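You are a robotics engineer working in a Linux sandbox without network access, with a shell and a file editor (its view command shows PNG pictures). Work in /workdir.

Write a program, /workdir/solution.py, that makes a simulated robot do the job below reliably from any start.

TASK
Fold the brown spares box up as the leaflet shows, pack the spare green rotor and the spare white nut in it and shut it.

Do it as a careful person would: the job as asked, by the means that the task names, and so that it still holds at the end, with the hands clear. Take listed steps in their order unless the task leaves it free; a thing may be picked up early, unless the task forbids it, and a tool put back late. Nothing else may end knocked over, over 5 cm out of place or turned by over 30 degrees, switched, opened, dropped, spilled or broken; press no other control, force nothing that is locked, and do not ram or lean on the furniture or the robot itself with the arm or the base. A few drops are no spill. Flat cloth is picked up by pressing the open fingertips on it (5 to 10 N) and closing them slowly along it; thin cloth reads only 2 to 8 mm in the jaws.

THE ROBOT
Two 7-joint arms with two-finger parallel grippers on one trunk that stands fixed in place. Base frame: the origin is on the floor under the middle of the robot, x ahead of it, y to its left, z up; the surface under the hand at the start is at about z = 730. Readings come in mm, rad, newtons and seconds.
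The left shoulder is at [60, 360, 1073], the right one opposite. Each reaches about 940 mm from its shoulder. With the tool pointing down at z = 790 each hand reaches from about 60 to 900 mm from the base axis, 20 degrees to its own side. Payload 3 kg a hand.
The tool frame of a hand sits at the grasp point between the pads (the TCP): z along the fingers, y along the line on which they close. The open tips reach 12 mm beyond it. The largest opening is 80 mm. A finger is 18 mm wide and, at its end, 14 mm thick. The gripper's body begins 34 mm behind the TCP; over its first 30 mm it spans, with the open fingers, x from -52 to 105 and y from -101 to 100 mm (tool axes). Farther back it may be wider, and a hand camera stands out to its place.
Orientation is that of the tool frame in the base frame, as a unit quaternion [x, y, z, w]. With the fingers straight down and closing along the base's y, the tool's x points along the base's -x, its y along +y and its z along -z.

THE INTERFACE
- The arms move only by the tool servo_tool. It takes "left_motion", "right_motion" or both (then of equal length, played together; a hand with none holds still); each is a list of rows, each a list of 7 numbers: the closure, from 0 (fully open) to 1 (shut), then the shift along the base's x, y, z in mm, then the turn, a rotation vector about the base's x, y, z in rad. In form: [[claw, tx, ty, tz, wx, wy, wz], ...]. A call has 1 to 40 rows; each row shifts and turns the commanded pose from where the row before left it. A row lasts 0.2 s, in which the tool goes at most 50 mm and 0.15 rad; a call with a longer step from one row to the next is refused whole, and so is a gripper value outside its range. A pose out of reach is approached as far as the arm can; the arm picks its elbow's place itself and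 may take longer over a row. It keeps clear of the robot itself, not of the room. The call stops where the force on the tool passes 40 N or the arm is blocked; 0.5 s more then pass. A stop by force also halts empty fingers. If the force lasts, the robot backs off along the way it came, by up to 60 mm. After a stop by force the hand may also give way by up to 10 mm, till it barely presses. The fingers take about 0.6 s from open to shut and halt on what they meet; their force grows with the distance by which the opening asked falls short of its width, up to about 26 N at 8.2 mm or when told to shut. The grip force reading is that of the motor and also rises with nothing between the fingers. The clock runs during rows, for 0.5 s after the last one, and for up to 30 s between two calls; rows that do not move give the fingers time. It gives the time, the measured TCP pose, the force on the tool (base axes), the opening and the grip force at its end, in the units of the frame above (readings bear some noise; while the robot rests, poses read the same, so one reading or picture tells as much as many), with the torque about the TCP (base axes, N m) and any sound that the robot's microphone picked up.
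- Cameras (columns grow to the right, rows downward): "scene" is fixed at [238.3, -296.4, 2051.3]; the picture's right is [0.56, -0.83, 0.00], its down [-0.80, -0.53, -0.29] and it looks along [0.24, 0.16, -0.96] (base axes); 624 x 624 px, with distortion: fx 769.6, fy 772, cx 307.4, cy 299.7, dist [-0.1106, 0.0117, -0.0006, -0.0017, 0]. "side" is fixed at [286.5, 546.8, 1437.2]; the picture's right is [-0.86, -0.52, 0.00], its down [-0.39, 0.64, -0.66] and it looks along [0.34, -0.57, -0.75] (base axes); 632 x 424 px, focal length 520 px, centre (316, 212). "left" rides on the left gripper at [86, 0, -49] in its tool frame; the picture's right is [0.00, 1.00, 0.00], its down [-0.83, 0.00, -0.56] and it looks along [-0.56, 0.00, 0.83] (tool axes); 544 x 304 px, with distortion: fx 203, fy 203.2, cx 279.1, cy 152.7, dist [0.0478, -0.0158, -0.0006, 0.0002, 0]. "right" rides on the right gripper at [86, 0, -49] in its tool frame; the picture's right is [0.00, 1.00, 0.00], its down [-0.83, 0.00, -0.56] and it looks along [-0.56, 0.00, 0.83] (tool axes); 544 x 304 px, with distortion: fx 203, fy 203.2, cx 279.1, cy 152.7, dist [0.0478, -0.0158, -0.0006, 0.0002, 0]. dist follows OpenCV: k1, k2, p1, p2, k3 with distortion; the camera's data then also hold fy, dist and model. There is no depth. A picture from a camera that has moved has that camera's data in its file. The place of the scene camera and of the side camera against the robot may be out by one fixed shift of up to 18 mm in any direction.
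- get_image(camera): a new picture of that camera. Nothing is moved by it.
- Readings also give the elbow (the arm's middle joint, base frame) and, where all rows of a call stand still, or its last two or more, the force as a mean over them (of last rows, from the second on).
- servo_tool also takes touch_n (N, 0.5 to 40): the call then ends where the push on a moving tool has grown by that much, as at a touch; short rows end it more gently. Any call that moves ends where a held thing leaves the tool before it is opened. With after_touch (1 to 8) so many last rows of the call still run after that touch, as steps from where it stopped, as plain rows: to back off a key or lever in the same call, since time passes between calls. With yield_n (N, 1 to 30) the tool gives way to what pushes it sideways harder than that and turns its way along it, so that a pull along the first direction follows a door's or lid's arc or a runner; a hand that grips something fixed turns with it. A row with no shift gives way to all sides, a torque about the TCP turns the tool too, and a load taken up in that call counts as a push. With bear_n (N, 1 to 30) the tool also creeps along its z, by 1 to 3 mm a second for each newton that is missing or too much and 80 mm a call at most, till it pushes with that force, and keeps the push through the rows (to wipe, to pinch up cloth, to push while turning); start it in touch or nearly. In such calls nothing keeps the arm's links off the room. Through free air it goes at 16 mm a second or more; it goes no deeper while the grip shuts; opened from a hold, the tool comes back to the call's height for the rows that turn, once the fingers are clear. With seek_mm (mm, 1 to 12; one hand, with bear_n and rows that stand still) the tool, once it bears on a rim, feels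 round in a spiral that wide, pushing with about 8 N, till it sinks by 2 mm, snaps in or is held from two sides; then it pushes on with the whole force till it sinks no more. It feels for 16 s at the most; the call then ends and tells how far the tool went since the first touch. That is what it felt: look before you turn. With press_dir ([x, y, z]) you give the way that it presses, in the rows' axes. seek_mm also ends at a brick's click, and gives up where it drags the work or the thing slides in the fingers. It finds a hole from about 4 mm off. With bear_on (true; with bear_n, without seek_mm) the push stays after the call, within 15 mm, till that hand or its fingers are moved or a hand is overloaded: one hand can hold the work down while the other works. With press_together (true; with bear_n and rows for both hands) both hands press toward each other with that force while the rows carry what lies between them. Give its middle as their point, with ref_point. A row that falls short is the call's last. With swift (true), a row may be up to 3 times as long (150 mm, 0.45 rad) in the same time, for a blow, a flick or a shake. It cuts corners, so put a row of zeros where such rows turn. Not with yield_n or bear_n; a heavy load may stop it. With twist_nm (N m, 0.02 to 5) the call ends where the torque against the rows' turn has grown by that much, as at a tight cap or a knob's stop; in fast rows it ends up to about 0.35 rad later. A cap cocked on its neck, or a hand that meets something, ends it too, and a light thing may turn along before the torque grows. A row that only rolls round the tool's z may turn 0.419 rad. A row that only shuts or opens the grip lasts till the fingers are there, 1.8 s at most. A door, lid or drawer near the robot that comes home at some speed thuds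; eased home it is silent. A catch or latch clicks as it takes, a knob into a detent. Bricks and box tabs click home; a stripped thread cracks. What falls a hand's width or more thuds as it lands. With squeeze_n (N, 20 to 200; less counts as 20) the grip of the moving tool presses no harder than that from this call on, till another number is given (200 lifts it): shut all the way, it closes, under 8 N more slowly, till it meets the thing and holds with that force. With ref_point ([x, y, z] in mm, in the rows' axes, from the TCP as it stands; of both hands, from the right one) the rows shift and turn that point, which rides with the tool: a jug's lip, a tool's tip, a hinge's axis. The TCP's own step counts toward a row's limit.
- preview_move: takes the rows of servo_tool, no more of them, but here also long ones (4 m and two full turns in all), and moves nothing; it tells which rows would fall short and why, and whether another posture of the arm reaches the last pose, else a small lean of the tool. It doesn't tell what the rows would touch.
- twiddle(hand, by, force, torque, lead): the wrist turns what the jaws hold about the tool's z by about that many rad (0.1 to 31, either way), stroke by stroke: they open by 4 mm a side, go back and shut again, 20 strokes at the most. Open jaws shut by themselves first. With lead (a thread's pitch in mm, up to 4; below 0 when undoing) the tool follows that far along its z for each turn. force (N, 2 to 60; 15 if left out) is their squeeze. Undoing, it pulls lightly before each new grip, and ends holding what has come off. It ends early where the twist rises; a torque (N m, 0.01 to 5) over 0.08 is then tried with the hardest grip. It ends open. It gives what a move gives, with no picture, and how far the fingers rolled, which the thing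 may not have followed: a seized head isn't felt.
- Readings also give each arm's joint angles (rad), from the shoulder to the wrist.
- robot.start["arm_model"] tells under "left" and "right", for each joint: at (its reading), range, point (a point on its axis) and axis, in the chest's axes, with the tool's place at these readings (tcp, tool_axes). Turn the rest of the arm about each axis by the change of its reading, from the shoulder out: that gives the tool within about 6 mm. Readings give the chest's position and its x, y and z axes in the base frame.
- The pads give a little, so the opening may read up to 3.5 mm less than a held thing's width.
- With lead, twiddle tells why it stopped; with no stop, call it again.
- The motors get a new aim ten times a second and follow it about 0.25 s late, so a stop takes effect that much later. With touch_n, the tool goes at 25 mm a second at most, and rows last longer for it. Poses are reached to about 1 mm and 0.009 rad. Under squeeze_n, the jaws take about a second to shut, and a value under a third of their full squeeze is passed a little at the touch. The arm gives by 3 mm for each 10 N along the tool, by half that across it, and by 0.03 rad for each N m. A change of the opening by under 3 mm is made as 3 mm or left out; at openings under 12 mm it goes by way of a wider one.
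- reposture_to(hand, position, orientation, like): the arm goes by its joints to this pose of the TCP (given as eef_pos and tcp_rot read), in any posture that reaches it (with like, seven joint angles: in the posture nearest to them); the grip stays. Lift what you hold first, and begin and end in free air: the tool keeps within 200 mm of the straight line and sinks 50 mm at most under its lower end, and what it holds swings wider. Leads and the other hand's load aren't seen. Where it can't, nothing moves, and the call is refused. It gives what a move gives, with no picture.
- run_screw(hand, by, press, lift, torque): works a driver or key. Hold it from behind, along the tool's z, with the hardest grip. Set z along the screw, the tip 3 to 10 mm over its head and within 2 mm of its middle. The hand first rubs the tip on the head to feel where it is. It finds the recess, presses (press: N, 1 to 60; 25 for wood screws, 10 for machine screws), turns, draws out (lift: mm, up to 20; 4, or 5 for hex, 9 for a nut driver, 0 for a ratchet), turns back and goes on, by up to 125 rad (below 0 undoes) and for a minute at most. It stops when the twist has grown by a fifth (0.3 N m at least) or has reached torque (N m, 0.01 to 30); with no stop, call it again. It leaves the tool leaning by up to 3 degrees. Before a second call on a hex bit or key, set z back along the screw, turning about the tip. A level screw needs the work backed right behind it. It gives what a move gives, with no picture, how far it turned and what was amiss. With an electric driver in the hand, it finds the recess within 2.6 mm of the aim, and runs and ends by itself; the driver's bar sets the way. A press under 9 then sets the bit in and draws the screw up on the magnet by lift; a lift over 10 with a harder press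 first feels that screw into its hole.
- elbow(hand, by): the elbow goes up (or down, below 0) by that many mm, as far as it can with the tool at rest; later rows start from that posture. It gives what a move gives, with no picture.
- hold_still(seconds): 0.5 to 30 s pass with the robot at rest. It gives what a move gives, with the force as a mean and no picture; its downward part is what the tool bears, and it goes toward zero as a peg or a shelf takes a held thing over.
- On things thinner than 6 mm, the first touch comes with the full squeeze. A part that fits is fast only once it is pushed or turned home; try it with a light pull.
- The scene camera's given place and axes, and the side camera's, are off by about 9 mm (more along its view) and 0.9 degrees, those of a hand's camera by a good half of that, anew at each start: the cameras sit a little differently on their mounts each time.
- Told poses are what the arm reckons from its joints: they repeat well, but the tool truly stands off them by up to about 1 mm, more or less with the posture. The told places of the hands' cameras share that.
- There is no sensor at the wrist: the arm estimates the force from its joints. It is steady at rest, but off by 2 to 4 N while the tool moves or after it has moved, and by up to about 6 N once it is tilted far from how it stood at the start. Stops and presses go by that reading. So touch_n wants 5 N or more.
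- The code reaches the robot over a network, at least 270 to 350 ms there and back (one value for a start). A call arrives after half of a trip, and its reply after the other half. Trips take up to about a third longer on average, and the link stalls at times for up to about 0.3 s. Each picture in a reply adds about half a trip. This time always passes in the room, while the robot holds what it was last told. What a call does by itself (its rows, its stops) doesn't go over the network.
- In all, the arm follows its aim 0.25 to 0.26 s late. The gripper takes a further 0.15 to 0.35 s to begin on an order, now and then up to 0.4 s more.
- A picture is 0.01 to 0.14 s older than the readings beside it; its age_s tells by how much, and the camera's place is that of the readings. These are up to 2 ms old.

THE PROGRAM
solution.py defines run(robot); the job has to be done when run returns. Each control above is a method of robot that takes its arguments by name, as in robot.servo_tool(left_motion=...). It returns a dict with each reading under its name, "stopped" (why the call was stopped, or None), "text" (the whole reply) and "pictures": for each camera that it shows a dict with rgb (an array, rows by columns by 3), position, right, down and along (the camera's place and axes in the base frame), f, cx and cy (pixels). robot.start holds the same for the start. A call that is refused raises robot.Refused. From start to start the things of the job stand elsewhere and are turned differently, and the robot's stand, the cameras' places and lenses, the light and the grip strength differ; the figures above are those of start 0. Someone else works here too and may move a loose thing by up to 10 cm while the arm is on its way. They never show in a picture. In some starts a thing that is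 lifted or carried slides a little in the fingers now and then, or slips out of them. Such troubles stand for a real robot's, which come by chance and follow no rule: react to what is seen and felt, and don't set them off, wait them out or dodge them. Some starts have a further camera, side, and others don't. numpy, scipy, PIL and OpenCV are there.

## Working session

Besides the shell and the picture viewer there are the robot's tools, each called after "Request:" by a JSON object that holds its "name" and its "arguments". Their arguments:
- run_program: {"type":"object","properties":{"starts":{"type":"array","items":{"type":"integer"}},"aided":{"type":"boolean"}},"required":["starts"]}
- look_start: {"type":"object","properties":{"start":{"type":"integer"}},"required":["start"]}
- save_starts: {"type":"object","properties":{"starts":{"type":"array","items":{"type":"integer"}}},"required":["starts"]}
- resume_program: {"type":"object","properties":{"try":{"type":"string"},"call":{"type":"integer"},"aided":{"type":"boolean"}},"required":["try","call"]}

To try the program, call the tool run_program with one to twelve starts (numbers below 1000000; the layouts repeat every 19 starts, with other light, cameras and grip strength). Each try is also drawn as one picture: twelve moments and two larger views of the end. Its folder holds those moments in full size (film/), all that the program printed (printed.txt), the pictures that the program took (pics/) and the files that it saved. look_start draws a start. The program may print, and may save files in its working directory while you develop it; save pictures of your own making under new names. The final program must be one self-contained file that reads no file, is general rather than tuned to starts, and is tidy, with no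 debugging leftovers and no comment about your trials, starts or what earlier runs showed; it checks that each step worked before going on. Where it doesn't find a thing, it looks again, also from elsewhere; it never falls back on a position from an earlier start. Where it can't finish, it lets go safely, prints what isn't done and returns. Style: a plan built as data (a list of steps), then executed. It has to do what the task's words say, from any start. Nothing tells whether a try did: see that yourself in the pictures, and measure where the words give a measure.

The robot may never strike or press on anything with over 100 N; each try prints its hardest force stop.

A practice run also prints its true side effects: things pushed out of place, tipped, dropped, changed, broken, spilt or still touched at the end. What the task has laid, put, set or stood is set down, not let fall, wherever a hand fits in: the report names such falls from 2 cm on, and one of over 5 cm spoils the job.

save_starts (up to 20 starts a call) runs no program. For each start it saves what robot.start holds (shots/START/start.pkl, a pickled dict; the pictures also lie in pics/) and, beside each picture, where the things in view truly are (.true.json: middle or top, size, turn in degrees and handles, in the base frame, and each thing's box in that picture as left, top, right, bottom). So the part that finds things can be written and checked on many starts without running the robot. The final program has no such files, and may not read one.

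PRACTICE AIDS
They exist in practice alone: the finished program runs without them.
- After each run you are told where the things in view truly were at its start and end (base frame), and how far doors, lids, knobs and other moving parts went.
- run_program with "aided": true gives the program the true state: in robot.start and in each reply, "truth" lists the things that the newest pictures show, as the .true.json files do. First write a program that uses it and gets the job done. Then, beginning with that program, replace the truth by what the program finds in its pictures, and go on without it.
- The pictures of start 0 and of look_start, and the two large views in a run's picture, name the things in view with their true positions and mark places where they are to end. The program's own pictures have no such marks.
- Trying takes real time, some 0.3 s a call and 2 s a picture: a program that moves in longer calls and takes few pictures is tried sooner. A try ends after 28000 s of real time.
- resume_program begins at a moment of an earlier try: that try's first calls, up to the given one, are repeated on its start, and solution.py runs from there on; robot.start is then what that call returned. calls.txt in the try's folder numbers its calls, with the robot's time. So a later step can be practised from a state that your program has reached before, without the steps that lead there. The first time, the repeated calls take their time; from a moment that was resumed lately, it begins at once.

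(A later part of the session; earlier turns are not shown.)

Request:
{"name": "run_program", "arguments": {"starts": [102,103,104,105,106,107,108]}}

```text
start 102: the program ran to its end; ended at 720 s after 306 calls; force stops 0; side effects: none; picture: runs/151_start102/film.png
truly, at the start (base frame, mm): brown spares box middle [641.0, -5.0, 731.0], turned 3.0 degrees; spare green rotor middle [570.0, -367.0, 746.0], turned 75.0 degrees; brown spares box inside top [641.0, -3.0, 733.0], turned 3.0 degrees; spare white nut middle [633.0, -439.0, 743.0], turned 45.0 degrees; brown spares box back wall middle [634.0, 108.0, 731.0], turned to -0.0 degrees (shut 90.0, open 0.0); brown spares box right back ear middle [754.0, 115.0, 731.0], turned to 0.0 degrees (shut 90.0, open 0.0); brown spares box lid middle [627.0, 216.0, 731.0], turned to 0.0 degrees (shut 90.0, open 0.0); grey tray middle [590.0, -395.0, 735.0], turned 45.0 degrees; brown spares box left back ear middle [514.0, 100.0, 731.0], turned to 0.0 degrees (shut 90.0, open 0.0); brown spares box right lid wing middle [738.0, 226.0, 731.0], turned to 0.0 degrees (shut 90.0, open 0.0); brown spares box right side middle [761.0, 2.0, 731.0], turned to 0.0 degrees (shut 90.0, open 0.0); brown spares box left lid wing middle [517.0, 212.0, 731.0], turned to 0.0 degrees (shut 90.0, open 0.0); brown spares box left side middle [520.0, -12.0, 731.0], turned to 0.0 degrees (shut 90.0, open 0.0); brown spares box lid flap middle [621.0, 319.0, 731.0], turned to 0.0 degrees (shut 90.0, open 0.0); brown spares box left front ear middle [527.0, -127.0, 731.0], turned to -0.0 degrees (shut 90.0, open 0.0); brown spares box front wall middle [647.0, -118.0, 731.0], turned to -0.0 degrees (shut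 90.0, open 0.0)
truly, at the end (base frame, mm): brown spares box middle [596.0, 3.0, 731.0], turned -2.0 degrees; spare green rotor middle [565.0, 12.0, 745.0], turned 119.0 degrees; brown spares box inside top [596.0, 5.0, 733.0], turned -2.0 degrees; brown spares box wall top middle [593.0, -83.0, 779.0], turned to 91.1 degrees (shut 90.0, open 0.0); brown spares box front wall middle [593.0, -86.0, 756.0], turned to 89.4 degrees (shut 90.0, open 0.0); brown spares box inner wall middle [593.0, -79.0, 756.0], turned to 88.0 degrees (shut 90.0, open 0.0); brown spares box lid flap middle [593.0, -75.0, 753.0], turned to 86.1 degrees (shut 90.0, open 0.0); brown spares box left front ear middle [525.0, -80.0, 756.0], turned to 89.6 degrees (shut 90.0, open 0.0); brown spares box lid middle [596.0, 10.0, 776.0], turned to 93.8 degrees (shut 90.0, open 0.0); brown spares box right lid wing middle [687.0, 4.0, 757.0], turned to 91.3 degrees (shut 90.0, open 0.0); brown spares box right side middle [692.0, 0.0, 756.0], turned to 89.7 degrees (shut 90.0, open 0.0); brown spares box left lid wing middle [504.0, 10.0, 757.0], turned to 91.3 degrees (shut 90.0, open 0.0); brown spares box left side middle [499.0, 7.0, 756.0], turned to 89.8 degrees (shut 90.0, open 0.0); brown spares box back wall middle [599.0, 93.0, 756.0], turned to 88.5 degrees (shut 90.0, open 0.0); brown spares box right back ear middle [668.0, 87.0, 756.0], turned to 89.5 degrees (shut 90.0, open 0.0); brown spares box left back ear middle [529.0, 92.0, 756.0], turned to 89.5 degrees (shut 90.0, open 0.0)
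truly, parts that move: brown spares box back wall turns from 90 (shut) to 0 (open) degrees: -0 at the start, -0.2 to 90.5 on the way, 88.5 at the end; brown spares box right back ear turns from 90 (shut) to 0 (open) degrees: 0 at the start, -76.8 to 166.8 on the way, 89.5 at the end; brown spares box lid turns from 90 (shut) to 0 (open) degrees: 0 at the start, -1.2 to 93.8 on the way, 93.8 at the end; brown spares box left back ear turns from 90 (shut) to 0 (open) degrees: 0 at the start, -78.9 to 170.2 on the way, 89.5 at the end; brown spares box right lid wing turns from 90 (shut) to 0 (open) degrees: 0 at the start, 0 to 172 on the way, 91.3 at the end; brown spares box right side turns from 90 (shut) to 0 (open) degrees: 0 at the start, 0 to 160.5 on the way, 89.7 at the end; brown spares box left lid wing turns from 90 (shut) to 0 (open) degrees: 0 at the start, 0 to 172 on the way, 91.3 at the end; brown spares box left side turns from 90 (shut) to 0 (open) degrees: 0 at the start, 0 to 161.4 on the way, 89.8 at the end
The box is folded, packed and shut.

start 103: the program ran to its end; ended at 676 s after 295 calls; force stops 0; side effects: none; picture: runs/151_start103/film.png
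truly, at the start (base frame, mm): brown spares box middle [498.0, 39.0, 731.0], turned -12.0 degrees; spare green rotor middle [566.0, -328.0, 746.0], turned 169.0 degrees; brown spares box inside top [499.0, 41.0, 733.0], turned -12.0 degrees; spare white nut middle [634.0, -260.0, 743.0], turned 139.0 degrees; brown spares box back wall middle [522.0, 150.0, 731.0], turned to -0.0 degrees (shut 90.0, open 0.0); brown spares box right back ear middle [640.0, 124.0, 731.0], turned to 0.0 degrees (shut 90.0, open 0.0); brown spares box right side middle [616.0, 14.0, 731.0], turned to 0.0 degrees (shut 90.0, open 0.0); brown spares box lid middle [545.0, 256.0, 731.0], turned to 0.0 degrees (shut 90.0, open 0.0); brown spares box right lid wing middle [654.0, 236.0, 731.0], turned to 0.0 degrees (shut 90.0, open 0.0); brown spares box left back ear middle [404.0, 175.0, 731.0], turned to 0.0 degrees (shut 90.0, open 0.0); brown spares box left side middle [380.0, 65.0, 731.0], turned to 0.0 degrees (shut 90.0, open 0.0); brown spares box left lid wing middle [437.0, 282.0, 731.0], turned to 0.0 degrees (shut 90.0, open 0.0); grey tray middle [593.0, -307.0, 735.0], turned 139.0 degrees; brown spares box front wall middle [474.0, -71.0, 731.0], turned to -0.0 degrees (shut 90.0, open 0.0); brown spares box right front ear middle [592.0, -98.0, 731.0], turned to -0.0 degrees (shut 90.0, open 0.0); brown spares box lid flap middle [567.0, 357.0, 731.0], turned to 0.0 degrees (shut 90.0, open 0.0)
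truly, at the end (base frame, mm): brown spares box middle [522.0, 58.0, 731.0], turned -1.0 degrees; spare green rotor middle [488.0, 59.0, 745.0], turned -163.0 degrees; brown spares box inside top [522.0, 60.0, 733.0], turned -1.0 degrees; brown spares box wall top middle [520.0, -28.0, 780.0], turned to 90.6 degrees (shut 90.0, open 0.0); brown spares box front wall middle [520.0, -31.0, 756.0], turned to 89.4 degrees (shut 90.0, open 0.0); brown spares box inner wall middle [520.0, -24.0, 756.0], turned to 88.6 degrees (shut 90.0, open 0.0); brown spares box lid flap middle [520.0, -20.0, 754.0], turned to 86.0 degrees (shut 90.0, open 0.0); brown spares box right front ear middle [587.0, -29.0, 756.0], turned to 89.6 degrees (shut 90.0, open 0.0); brown spares box left front ear middle [452.0, -26.0, 756.0], turned to 89.6 degrees (shut 90.0, open 0.0); brown spares box lid middle [522.0, 65.0, 777.0], turned to 93.9 degrees (shut 90.0, open 0.0); brown spares box right lid wing middle [614.0, 60.0, 758.0], turned to 90.7 degrees (shut 90.0, open 0.0); brown spares box right side middle [619.0, 56.0, 756.0], turned to 89.5 degrees (shut 90.0, open 0.0); brown spares box left lid wing middle [430.0, 64.0, 758.0], turned to 90.8 degrees (shut 90.0, open 0.0); brown spares box left side middle [425.0, 61.0, 756.0], turned to 89.5 degrees (shut 90.0, open 0.0); brown spares box back wall middle [524.0, 148.0, 756.0], turned to 88.2 degrees (shut 90.0, open 0.0); brown spares box right back ear middle [594.0, 142.0, 756.0], turned to 89.5 degrees (shut 90.0, open 0.0)
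truly, parts that move: brown spares box back wall turns from 90 (shut) to 0 (open) degrees: -0 at the start, -0.2 to 90.5 on the way, 88.2 at the end; brown spares box right back ear turns from 90 (shut) to 0 (open) degrees: 0 at the start, -77.3 to 168.6 on the way, 89.5 at the end; brown spares box right side turns from 90 (shut) to 0 (open) degrees: 0 at the start, 0 to 160.7 on the way, 89.5 at the end; brown spares box lid turns from 90 (shut) to 0 (open) degrees: 0 at the start, -1.3 to 93.9 on the way, 93.9 at the end; brown spares box right lid wing turns from 90 (shut) to 0 (open) degrees: 0 at the start, 0 to 172 on the way, 90.7 at the end; brown spares box left back ear turns from 90 (shut) to 0 (open) degrees: 0 at the start, -78.9 to 168.6 on the way, 89.5 at the end; brown spares box left side turns from 90 (shut) to 0 (open) degrees: 0 at the start, 0 to 161.5 on the way, 89.5 at the end; brown spares box left lid wing turns from 90 (shut) to 0 (open) degrees: 0 at the start, 0 to 172 on the way, 90.8 at the end
The box is folded, packed and shut.

start 104: the program ran to its end; ended at 751 s after 315 calls; force stops 0; side effects: none; picture: runs/151_start104/film.png
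truly, at the start (base frame, mm): brown spares box middle [467.0, 1.0, 731.0], turned 24.0 degrees; spare green rotor middle [490.0, -362.0, 746.0], turned -95.0 degrees; brown spares box inside top [466.0, 3.0, 733.0], turned 24.0 degrees; spare white nut middle [415.0, -302.0, 743.0], turned -125.0 degrees; brown spares box back wall middle [421.0, 105.0, 731.0], turned to -0.0 degrees (shut 90.0, open 0.0); brown spares box right side middle [577.0, 50.0, 731.0], turned to 0.0 degrees (shut 90.0, open 0.0); brown spares box right back ear middle [532.0, 153.0, 731.0], turned to 0.0 degrees (shut 90.0, open 0.0); brown spares box left side middle [357.0, -48.0, 731.0], turned to 0.0 degrees (shut 90.0, open 0.0); brown spares box left back ear middle [311.0, 55.0, 731.0], turned to 0.0 degrees (shut 90.0, open 0.0); brown spares box lid middle [378.0, 203.0, 731.0], turned to -0.0 degrees (shut 90.0, open 0.0); brown spares box front wall middle [513.0, -103.0, 731.0], turned to -0.0 degrees (shut 90.0, open 0.0); brown spares box right lid wing middle [477.0, 251.0, 731.0], turned to 0.0 degrees (shut 90.0, open 0.0); brown spares box right front ear middle [624.0, -55.0, 731.0], turned to -0.0 degrees (shut 90.0, open 0.0); brown spares box wall top middle [524.0, -128.0, 731.0], turned to -0.0 degrees (shut 90.0, open 0.0); grey tray middle [465.0, -338.0, 735.0], turned -125.0 degrees; brown spares box inner wall middle [535.0, -152.0, 731.0], turned to -0.0 degrees (shut 90.0, open 0.0)
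truly, at the end (base frame, mm): brown spares box middle [533.0, 7.0, 731.0], turned -2.0 degrees; spare green rotor middle [509.0, 3.0, 745.0], turned -58.0 degrees; brown spares box inside top [533.0, 9.0, 733.0], turned -2.0 degrees; spare white nut middle [588.0, 7.0, 742.0], turned -107.0 degrees; brown spares box wall top middle [530.0, -79.0, 780.0], turned to 88.8 degrees (shut 90.0, open 0.0); brown spares box front wall middle [530.0, -82.0, 756.0], turned to 89.4 degrees (shut 90.0, open 0.0); brown spares box inner wall middle [530.0, -75.0, 756.0], turned to 90.3 degrees (shut 90.0, open 0.0); brown spares box lid flap middle [530.0, -71.0, 754.0], turned to 85.4 degrees (shut 90.0, open 0.0); brown spares box right front ear middle [598.0, -81.0, 756.0], turned to 89.6 degrees (shut 90.0, open 0.0); brown spares box left front ear middle [463.0, -77.0, 756.0], turned to 89.6 degrees (shut 90.0, open 0.0); brown spares box lid middle [533.0, 14.0, 777.0], turned to 94.3 degrees (shut 90.0, open 0.0); brown spares box right lid wing middle [624.0, 9.0, 758.0], turned to 90.9 degrees (shut 90.0, open 0.0); brown spares box right side middle [629.0, 4.0, 756.0], turned to 89.5 degrees (shut 90.0, open 0.0); brown spares box left lid wing middle [441.0, 14.0, 758.0], turned to 91.1 degrees (shut 90.0, open 0.0); brown spares box left side middle [436.0, 10.0, 756.0], turned to 89.5 degrees (shut 90.0, open 0.0); brown spares box back wall middle [535.0, 97.0, 756.0], turned to 87.7 degrees (shut 90.0, open 0.0)
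truly, parts that move: brown spares box back wall turns from 90 (shut) to 0 (open) degrees: -0 at the start, -0.2 to 90.5 on the way, 87.7 at the end; brown spares box right side turns from 90 (shut) to 0 (open) degrees: 0 at the start, 0 to 160.7 on the way, 89.5 at the end; brown spares box right back ear turns from 90 (shut) to 0 (open) degrees: 0 at the start, -77.3 to 167.5 on the way, 89.4 at the end; brown spares box left side turns from 90 (shut) to 0 (open) degrees: 0 at the start, 0 to 161.7 on the way, 89.5 at the end; brown spares box left back ear turns from 90 (shut) to 0 (open) degrees: 0 at the start, -78.9 to 169.3 on the way, 89.4 at the end; brown spares box lid turns from 90 (shut) to 0 (open) degrees: -0 at the start, -1.3 to 94.3 on the way, 94.3 at the end; brown spares box front wall turns from 90 (shut) to 0 (open) degrees: -0 at the start, -0 to 91.5 on the way, 89.4 at the end; brown spares box right lid wing turns from 90 (shut) to 0 (open) degrees: 0 at the start, 0 to 172 on the way, 90.9 at the end
While trying to fold the back wall: stopped in row 4 (left hand): the held thing left the tool; the commanded pose is now the measured one
The box is folded, packed and shut.

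start 105: the program ran to its end; ended at 763 s after 327 calls; force stops 1, the hardest at 40 N; side effects: none; picture: runs/151_start105/film.png
truly, at the start (base frame, mm): brown spares box middle [409.0, -62.0, 731.0], turned -19.0 degrees; spare green rotor middle [390.0, -334.0, 746.0], turned 105.0 degrees; brown spares box inside top [410.0, -60.0, 733.0], turned -19.0 degrees; spare white nut middle [481.0, -363.0, 743.0], turned 75.0 degrees; brown spares box right back ear middle [560.0, 6.0, 731.0], turned to 0.0 degrees (shut 90.0, open 0.0); spares box leaflet middle [816.0, 3.0, 863.0], turned -77.0 degrees; brown spares box right side middle [524.0, -101.0, 731.0], turned to 0.0 degrees (shut 90.0, open 0.0); brown spares box right lid wing middle [587.0, 115.0, 731.0], turned to 0.0 degrees (shut 90.0, open 0.0); brown spares box back wall middle [446.0, 45.0, 731.0], turned to -0.0 degrees (shut 90.0, open 0.0); grey tray middle [421.0, -348.0, 735.0], turned 75.0 degrees; brown spares box lid middle [481.0, 147.0, 731.0], turned to 0.0 degrees (shut 90.0, open 0.0); brown spares box right front ear middle [486.0, -210.0, 731.0], turned to -0.0 degrees (shut 90.0, open 0.0); brown spares box inner wall middle [355.0, -221.0, 731.0], turned to 0.0 degrees (shut 90.0, open 0.0); brown spares box wall top middle [364.0, -195.0, 731.0], turned to -0.0 degrees (shut 90.0, open 0.0); brown spares box front wall middle [373.0, -169.0, 731.0], turned to -0.0 degrees (shut 90.0, open 0.0); brown spares box left back ear middle [332.0, 84.0, 731.0], turned to 0.0 degrees (shut 90.0, open 0.0)
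truly, at the end (base frame, mm): brown spares box middle [525.0, -15.0, 731.0], turned -1.0 degrees; spare green rotor middle [493.0, -7.0, 745.0], turned 137.0 degrees; brown spares box inside top [525.0, -13.0, 733.0], turned -1.0 degrees; spare white nut middle [584.0, -9.0, 742.0], turned 138.0 degrees; brown spares box wall top middle [523.0, -101.0, 779.0], turned to 91.6 degrees (shut 90.0, open 0.0); brown spares box front wall middle [523.0, -104.0, 756.0], turned to 89.4 degrees (shut 90.0, open 0.0); brown spares box inner wall middle [523.0, -97.0, 756.0], turned to 87.6 degrees (shut 90.0, open 0.0); brown spares box lid flap middle [523.0, -92.0, 754.0], turned to 85.2 degrees (shut 90.0, open 0.0); brown spares box right front ear middle [590.0, -102.0, 756.0], turned to 89.6 degrees (shut 90.0, open 0.0); brown spares box left front ear middle [455.0, -99.0, 756.0], turned to 89.6 degrees (shut 90.0, open 0.0); brown spares box lid middle [525.0, -8.0, 777.0], turned to 94.5 degrees (shut 90.0, open 0.0); brown spares box right lid wing middle [617.0, -12.0, 758.0], turned to 90.5 degrees (shut 90.0, open 0.0); brown spares box right side middle [621.0, -17.0, 756.0], turned to 89.8 degrees (shut 90.0, open 0.0); brown spares box left lid wing middle [433.0, -8.0, 758.0], turned to 90.7 degrees (shut 90.0, open 0.0); brown spares box left side middle [428.0, -12.0, 756.0], turned to 89.7 degrees (shut 90.0, open 0.0); brown spares box back wall middle [527.0, 75.0, 756.0], turned to 87.5 degrees (shut 90.0, open 0.0)
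truly, parts that move: brown spares box right back ear turns from 90 (shut) to 0 (open) degrees: 0 at the start, -78.5 to 167 on the way, 89.4 at the end; brown spares box right side turns from 90 (shut) to 0 (open) degrees: 0 at the start, 0 to 161 on the way, 89.8 at the end; brown spares box right lid wing turns from 90 (shut) to 0 (open) degrees: 0 at the start, 0 to 172 on the way, 90.5 at the end; brown spares box back wall turns from 90 (shut) to 0 (open) degrees: -0 at the start, -0.2 to 90.5 on the way, 87.5 at the end; brown spares box lid turns from 90 (shut) to 0 (open) degrees: 0 at the start, -1.1 to 94.5 on the way, 94.5 at the end; brown spares box right front ear turns from 90 (shut) to 0 (open) degrees: -0 at the start, -78.5 to 166.4 on the way, 89.6 at the end; brown spares box inner wall turns from 90 (shut) to 0 (open) degrees: 0 at the start, -1 to 109.4 on the way, 87.6 at the end; brown spares box wall top turns from 90 (shut) to 0 (open) degrees: -0 at the start, -1.1 to 91.6 on the way, 91.6 at the end
While trying to pack the nut: stopped in row 18 (right hand): the held thing left the tool; the commanded pose is now the measured one
The box is folded, packed and shut.

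start 106: the program ran to its end; ended at 699 s after 296 calls; force stops 1, the hardest at 40 N; side effects: none; picture: runs/151_start106/film.png
truly, at the start (base frame, mm): brown spares box middle [611.0, 75.0, 731.0], turned -8.0 degrees; spare green rotor middle [586.0, -296.0, 746.0], turned 19.0 degrees; brown spares box inside top [612.0, 76.0, 733.0], turned -8.0 degrees; spare white nut middle [562.0, -389.0, 743.0], turned -11.0 degrees; grey tray middle [574.0, -328.0, 735.0], turned -11.0 degrees; brown spares box back wall middle [628.0, 187.0, 731.0], turned to -0.0 degrees (shut 90.0, open 0.0); brown spares box left back ear middle [509.0, 204.0, 731.0], turned to 0.0 degrees (shut 90.0, open 0.0); brown spares box left side middle [492.0, 92.0, 731.0], turned to 0.0 degrees (shut 90.0, open 0.0); brown spares box lid middle [644.0, 294.0, 731.0], turned to 0.0 degrees (shut 90.0, open 0.0); brown spares box left lid wing middle [535.0, 313.0, 731.0], turned to 0.0 degrees (shut 90.0, open 0.0); brown spares box right back ear middle [747.0, 169.0, 731.0], turned to 0.0 degrees (shut 90.0, open 0.0); brown spares box right side middle [731.0, 57.0, 731.0], turned to 0.0 degrees (shut 90.0, open 0.0); brown spares box front wall middle [595.0, -37.0, 731.0], turned to -0.0 degrees (shut 90.0, open 0.0); brown spares box right lid wing middle [754.0, 281.0, 731.0], turned to 0.0 degrees (shut 90.0, open 0.0); brown spares box inner wall middle [587.0, -91.0, 731.0], turned to -0.0 degrees (shut 90.0, open 0.0); brown spares box left front ear middle [475.0, -21.0, 731.0], turned to -0.0 degrees (shut 90.0, open 0.0)
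truly, at the end (base frame, mm): brown spares box middle [554.0, 40.0, 731.0], turned -2.0 degrees; spare green rotor middle [531.0, 49.0, 745.0], turned 35.0 degrees; brown spares box inside top [554.0, 42.0, 733.0], turned -2.0 degrees; spare white nut middle [610.0, 40.0, 742.0], turned 40.0 degrees; brown spares box wall top middle [551.0, -46.0, 779.0], turned to 90.7 degrees (shut 90.0, open 0.0); brown spares box front wall middle [551.0, -49.0, 756.0], turned to 89.4 degrees (shut 90.0, open 0.0); brown spares box inner wall middle [551.0, -42.0, 756.0], turned to 88.5 degrees (shut 90.0, open 0.0); brown spares box lid flap middle [551.0, -39.0, 753.0], turned to 87.3 degrees (shut 90.0, open 0.0); brown spares box right front ear middle [618.0, -49.0, 756.0], turned to 89.6 degrees (shut 90.0, open 0.0); brown spares box left front ear middle [483.0, -43.0, 756.0], turned to 89.6 degrees (shut 90.0, open 0.0); brown spares box lid middle [554.0, 45.0, 776.0], turned to 92.8 degrees (shut 90.0, open 0.0); brown spares box right lid wing middle [646.0, 39.0, 757.0], turned to 91.0 degrees (shut 90.0, open 0.0); brown spares box right side middle [651.0, 36.0, 756.0], turned to 89.4 degrees (shut 90.0, open 0.0); brown spares box left lid wing middle [463.0, 47.0, 757.0], turned to 91.0 degrees (shut 90.0, open 0.0); brown spares box left side middle [458.0, 44.0, 756.0], turned to 89.4 degrees (shut 90.0, open 0.0); brown spares box back wall middle [558.0, 129.0, 756.0], turned to 89.4 degrees (shut 90.0, open 0.0)
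truly, parts that move: brown spares box back wall turns from 90 (shut) to 0 (open) degrees: -0 at the start, -0.2 to 90.5 on the way, 89.4 at the end; brown spares box left back ear turns from 90 (shut) to 0 (open) degrees: 0 at the start, -78.9 to 171 on the way, 89.5 at the end; brown spares box left side turns from 90 (shut) to 0 (open) degrees: 0 at the start, 0 to 161.6 on the way, 89.4 at the end; brown spares box lid turns from 90 (shut) to 0 (open) degrees: 0 at the start, -1.2 to 92.8 on the way, 92.8 at the end; brown spares box left lid wing turns from 90 (shut) to 0 (open) degrees: 0 at the start, 0 to 172 on the way, 91 at the end; brown spares box right back ear turns from 90 (shut) to 0 (open) degrees: 0 at the start, -77.2 to 165.3 on the way, 89.5 at the end; brown spares box right side turns from 90 (shut) to 0 (open) degrees: 0 at the start, 0 to 160.6 on the way, 89.4 at the end; brown spares box front wall turns from 90 (shut) to 0 (open) degrees: -0 at the start, -0 to 91.5 on the way, 89.4 at the end
The box is folded, packed and shut.

start 107: the program ran to its end; ended at 689 s after 289 calls; force stops 1, the hardest at 40 N; side effects: none; picture: runs/151_start107/film.png
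truly, at the start (base frame, mm): brown spares box middle [526.0, -3.0, 731.0], turned -4.0 degrees; spare green rotor middle [609.0, -348.0, 746.0], turned 41.0 degrees; brown spares box inside top [526.0, -1.0, 733.0], turned -4.0 degrees; spare white nut middle [623.0, -443.0, 743.0], turned 11.0 degrees; brown spares box back wall middle [533.0, 110.0, 731.0], turned to -0.0 degrees (shut 90.0, open 0.0); brown spares box right side middle [647.0, -10.0, 731.0], turned to 0.0 degrees (shut 90.0, open 0.0); brown spares box front wall middle [519.0, -116.0, 731.0], turned to -0.0 degrees (shut 90.0, open 0.0); brown spares box left side middle [406.0, 5.0, 731.0], turned to 0.0 degrees (shut 90.0, open 0.0); brown spares box right back ear middle [653.0, 102.0, 731.0], turned to 0.0 degrees (shut 90.0, open 0.0); brown spares box wall top middle [518.0, -143.0, 731.0], turned to -0.0 degrees (shut 90.0, open 0.0); brown spares box left back ear middle [413.0, 117.0, 731.0], turned to 0.0 degrees (shut 90.0, open 0.0); brown spares box right front ear middle [640.0, -125.0, 731.0], turned to -0.0 degrees (shut 90.0, open 0.0); brown spares box inner wall middle [516.0, -170.0, 731.0], turned to 0.0 degrees (shut 90.0, open 0.0); brown spares box left front ear middle [399.0, -110.0, 731.0], turned to -0.0 degrees (shut 90.0, open 0.0); brown spares box lid middle [540.0, 218.0, 731.0], turned to 0.0 degrees (shut 90.0, open 0.0); grey tray middle [610.0, -382.0, 735.0], turned 11.0 degrees
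truly, at the end (base frame, mm): brown spares box middle [523.0, -20.0, 731.0], turned -6.0 degrees; spare green rotor middle [496.0, -6.0, 745.0], turned 74.0 degrees; brown spares box inside top [523.0, -18.0, 733.0], turned -6.0 degrees; brown spares box wall top middle [513.0, -105.0, 779.0], turned to 91.6 degrees (shut 90.0, open 0.0); brown spares box front wall middle [513.0, -109.0, 756.0], turned to 89.4 degrees (shut 90.0, open 0.0); brown spares box inner wall middle [514.0, -102.0, 756.0], turned to 87.5 degrees (shut 90.0, open 0.0); brown spares box lid flap middle [514.0, -97.0, 753.0], turned to 85.0 degrees (shut 90.0, open 0.0); brown spares box right front ear middle [580.0, -112.0, 756.0], turned to 89.6 degrees (shut 90.0, open 0.0); brown spares box left front ear middle [447.0, -98.0, 756.0], turned to 89.6 degrees (shut 90.0, open 0.0); brown spares box lid middle [523.0, -13.0, 776.0], turned to 94.7 degrees (shut 90.0, open 0.0); brown spares box right lid wing middle [614.0, -25.0, 757.0], turned to 90.6 degrees (shut 90.0, open 0.0); brown spares box right side middle [619.0, -30.0, 756.0], turned to 89.9 degrees (shut 90.0, open 0.0); brown spares box left lid wing middle [432.0, -5.0, 757.0], turned to 90.8 degrees (shut 90.0, open 0.0); brown spares box left side middle [427.0, -9.0, 756.0], turned to 89.9 degrees (shut 90.0, open 0.0); brown spares box back wall middle [532.0, 70.0, 756.0], turned to 87.5 degrees (shut 90.0, open 0.0); brown spares box right back ear middle [601.0, 58.0, 755.0], turned to 89.4 degrees (shut 90.0, open 0.0)
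truly, parts that move: brown spares box back wall turns from 90 (shut) to 0 (open) degrees: -0 at the start, -0.2 to 90.5 on the way, 87.5 at the end; brown spares box right side turns from 90 (shut) to 0 (open) degrees: 0 at the start, 0 to 160.7 on the way, 89.9 at the end; brown spares box front wall turns from 90 (shut) to 0 (open) degrees: -0 at the start, -0 to 91.4 on the way, 89.4 at the end; brown spares box left side turns from 90 (shut) to 0 (open) degrees: 0 at the start, 0 to 161.6 on the way, 89.9 at the end; brown spares box right back ear turns from 90 (shut) to 0 (open) degrees: 0 at the start, -77.3 to 166.3 on the way, 89.4 at the end; brown spares box wall top turns from 90 (shut) to 0 (open) degrees: -0 at the start, -0.7 to 91.6 on the way, 91.6 at the end; brown spares box left back ear turns from 90 (shut) to 0 (open) degrees: 0 at the start, -78.9 to 170 on the way, 89.4 at the end; brown spares box right front ear turns from 90 (shut) to 0 (open) degrees: -0 at the start, -77.3 to 164.8 on the way, 89.6 at the end
The box is folded, packed and shut.

start 108: the program ran to its end; ended at 748 s after 332 calls; force stops 0; side effects: none; picture: runs/151_start108/film.png
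truly, at the start (base frame, mm): brown spares box middle [591.0, -103.0, 731.0], turned -16.0 degrees; spare green rotor middle [571.0, -460.0, 746.0], turned -115.0 degrees; brown spares box inside top [591.0, -101.0, 733.0], turned -16.0 degrees; spare white nut middle [521.0, -378.0, 743.0], turned -145.0 degrees; grey tray middle [556.0, -429.0, 735.0], turned -145.0 degrees; brown spares box left back ear middle [507.0, 40.0, 731.0], turned to 0.0 degrees (shut 90.0, open 0.0); brown spares box back wall middle [623.0, 6.0, 731.0], turned to -0.0 degrees (shut 90.0, open 0.0); brown spares box inner wall middle [543.0, -263.0, 731.0], turned to 0.0 degrees (shut 90.0, open 0.0); brown spares box left lid wing middle [548.0, 144.0, 731.0], turned to 0.0 degrees (shut 90.0, open 0.0); brown spares box left side middle [475.0, -68.0, 731.0], turned to 0.0 degrees (shut 90.0, open 0.0); brown spares box lid middle [654.0, 110.0, 731.0], turned to 0.0 degrees (shut 90.0, open 0.0); brown spares box wall top middle [551.0, -238.0, 731.0], turned to -0.0 degrees (shut 90.0, open 0.0); brown spares box left front ear middle [443.0, -179.0, 731.0], turned to -0.0 degrees (shut 90.0, open 0.0); brown spares box front wall middle [559.0, -211.0, 731.0], turned to -0.0 degrees (shut 90.0, open 0.0); brown spares box right back ear middle [738.0, -29.0, 731.0], turned to 0.0 degrees (shut 90.0, open 0.0); brown spares box right lid wing middle [761.0, 81.0, 731.0], turned to 0.0 degrees (shut 90.0, open 0.0)
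truly, at the end (base frame, mm): brown spares box middle [551.0, -2.0, 731.0], turned -3.0 degrees; spare green rotor middle [530.0, -3.0, 745.0], turned -44.0 degrees; brown spares box inside top [551.0, -1.0, 733.0], turned -3.0 degrees; spare white nut middle [608.0, 0.0, 742.0], turned -81.0 degrees; brown spares box wall top middle [546.0, -88.0, 779.0], turned to 90.9 degrees (shut 90.0, open 0.0); brown spares box front wall middle [546.0, -92.0, 756.0], turned to 89.4 degrees (shut 90.0, open 0.0); brown spares box inner wall middle [547.0, -84.0, 756.0], turned to 88.3 degrees (shut 90.0, open 0.0); brown spares box lid flap middle [547.0, -80.0, 754.0], turned to 86.6 degrees (shut 90.0, open 0.0); brown spares box right front ear middle [614.0, -92.0, 756.0], turned to 89.6 degrees (shut 90.0, open 0.0); brown spares box left front ear middle [479.0, -85.0, 756.0], turned to 89.6 degrees (shut 90.0, open 0.0); brown spares box lid middle [551.0, 4.0, 776.0], turned to 93.3 degrees (shut 90.0, open 0.0); brown spares box right lid wing middle [643.0, -3.0, 758.0], turned to 90.5 degrees (shut 90.0, open 0.0); brown spares box right side middle [647.0, -7.0, 756.0], turned to 89.5 degrees (shut 90.0, open 0.0); brown spares box left lid wing middle [459.0, 6.0, 758.0], turned to 90.7 degrees (shut 90.0, open 0.0); brown spares box left side middle [454.0, 3.0, 756.0], turned to 89.5 degrees (shut 90.0, open 0.0); brown spares box back wall middle [555.0, 87.0, 756.0], turned to 88.7 degrees (shut 90.0, open 0.0)
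truly, parts that move: brown spares box left back ear turns from 90 (shut) to 0 (open) degrees: 0 at the start, -78.9 to 169.6 on the way, 89.5 at the end; brown spares box back wall turns from 90 (shut) to 0 (open) degrees: -0 at the start, -0.2 to 90.5 on the way, 88.7 at the end; brown spares box inner wall turns from 90 (shut) to 0 (open) degrees: 0 at the start, -1.3 to 109.7 on the way, 88.3 at the end; brown spares box left lid wing turns from 90 (shut) to 0 (open) degrees: 0 at the start, 0 to 172 on the way, 90.7 at the end; brown spares box left side turns from 90 (shut) to 0 (open) degrees: 0 at the start, 0 to 161.3 on the way, 89.5 at the end; brown spares box lid turns from 90 (shut) to 0 (open) degrees: 0 at the start, -1.3 to 93.3 on the way, 93.3 at the end; brown spares box wall top turns from 90 (shut) to 0 (open) degrees: -0 at the start, -0.9 to 91 on the way, 90.9 at the end; brown spares box left front ear turns from 90 (shut) to 0 (open) degrees: -0 at the start, -78.9 to 167.5 on the way, 89.6 at the end
While trying to pack the rotor: stopped in row 5 (right hand): the held thing left the tool; the commanded pose is now the measured one
While trying to pack the nut: the nut is not where it was seen
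The box is folded, packed and shut.
```

```bash
cd /workdir && python3 - <<'E'
from PIL import Image, ImageDraw
import glob,re
runs=[(s,glob.glob(f'runs/{t}_start{s}')[0]) for t,ss in ((146,range(90,96)),(147,range(96,102)),(151,range(102,109))) for s in ss]
W,H=200,150
o=Image.new('RGB',(8*W,5*H))
for i,(s,d) in enumerate(runs):
    r=sorted(glob.glob(d+'/pics/*_right.png'))
    for j,f in enumerate((r[-3] if s==98 else r[-2],r[-1])):
        m=Image.open(f).convert('RGB').crop((160,100,400,280)).resize((W,H)); ImageDraw.Draw(m).text((3,3),str(s),fill='yellow')
        o.paste(m,((i%4*2+j)*W,i//4*H))
o.save('my/ends.png')
E
cmp solution.py my/final_147.py && cmp solution.py runs/151_start108/solution.py && echo same
```

```text
same
```

View /workdir/my/ends.png

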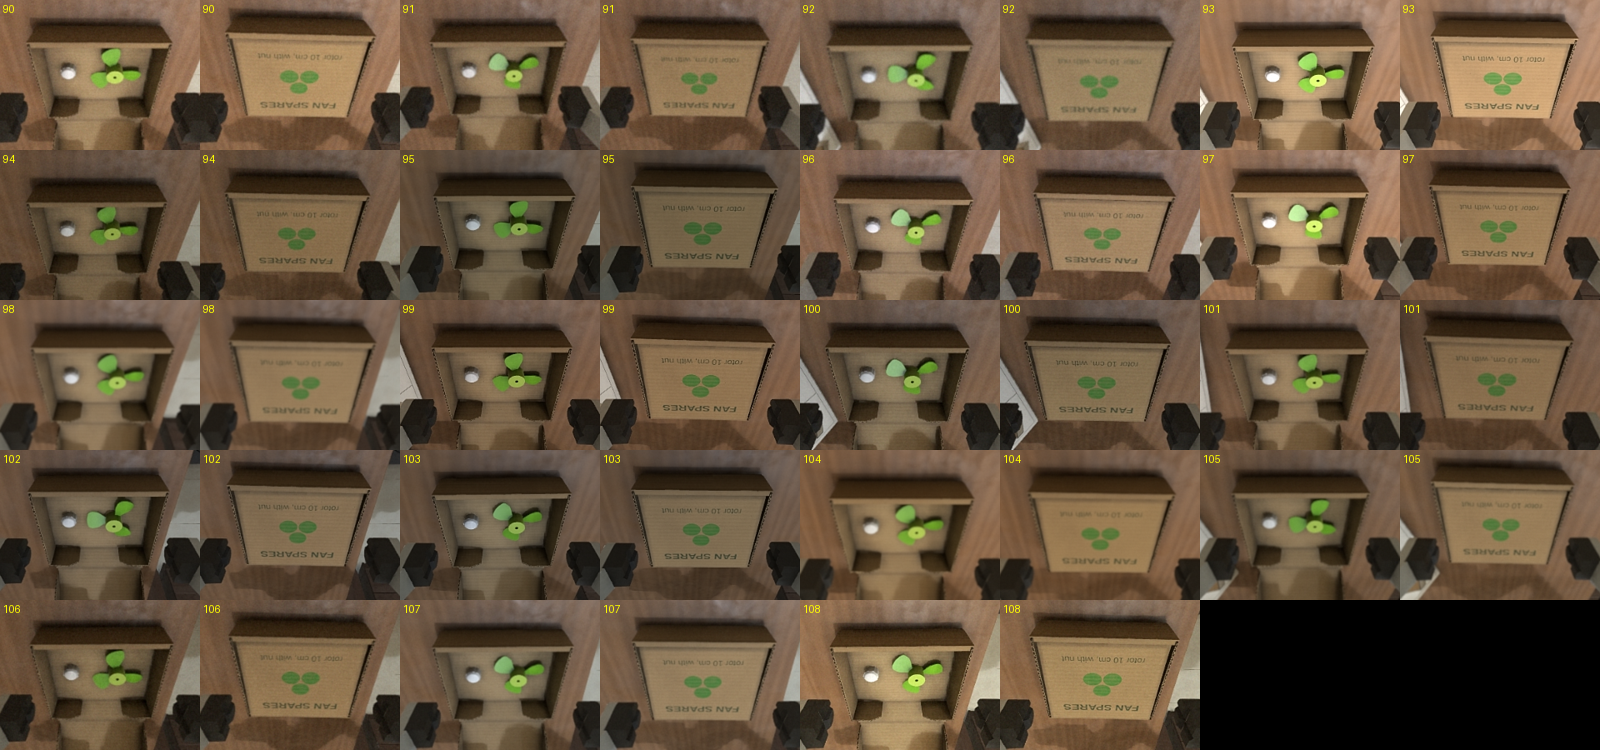

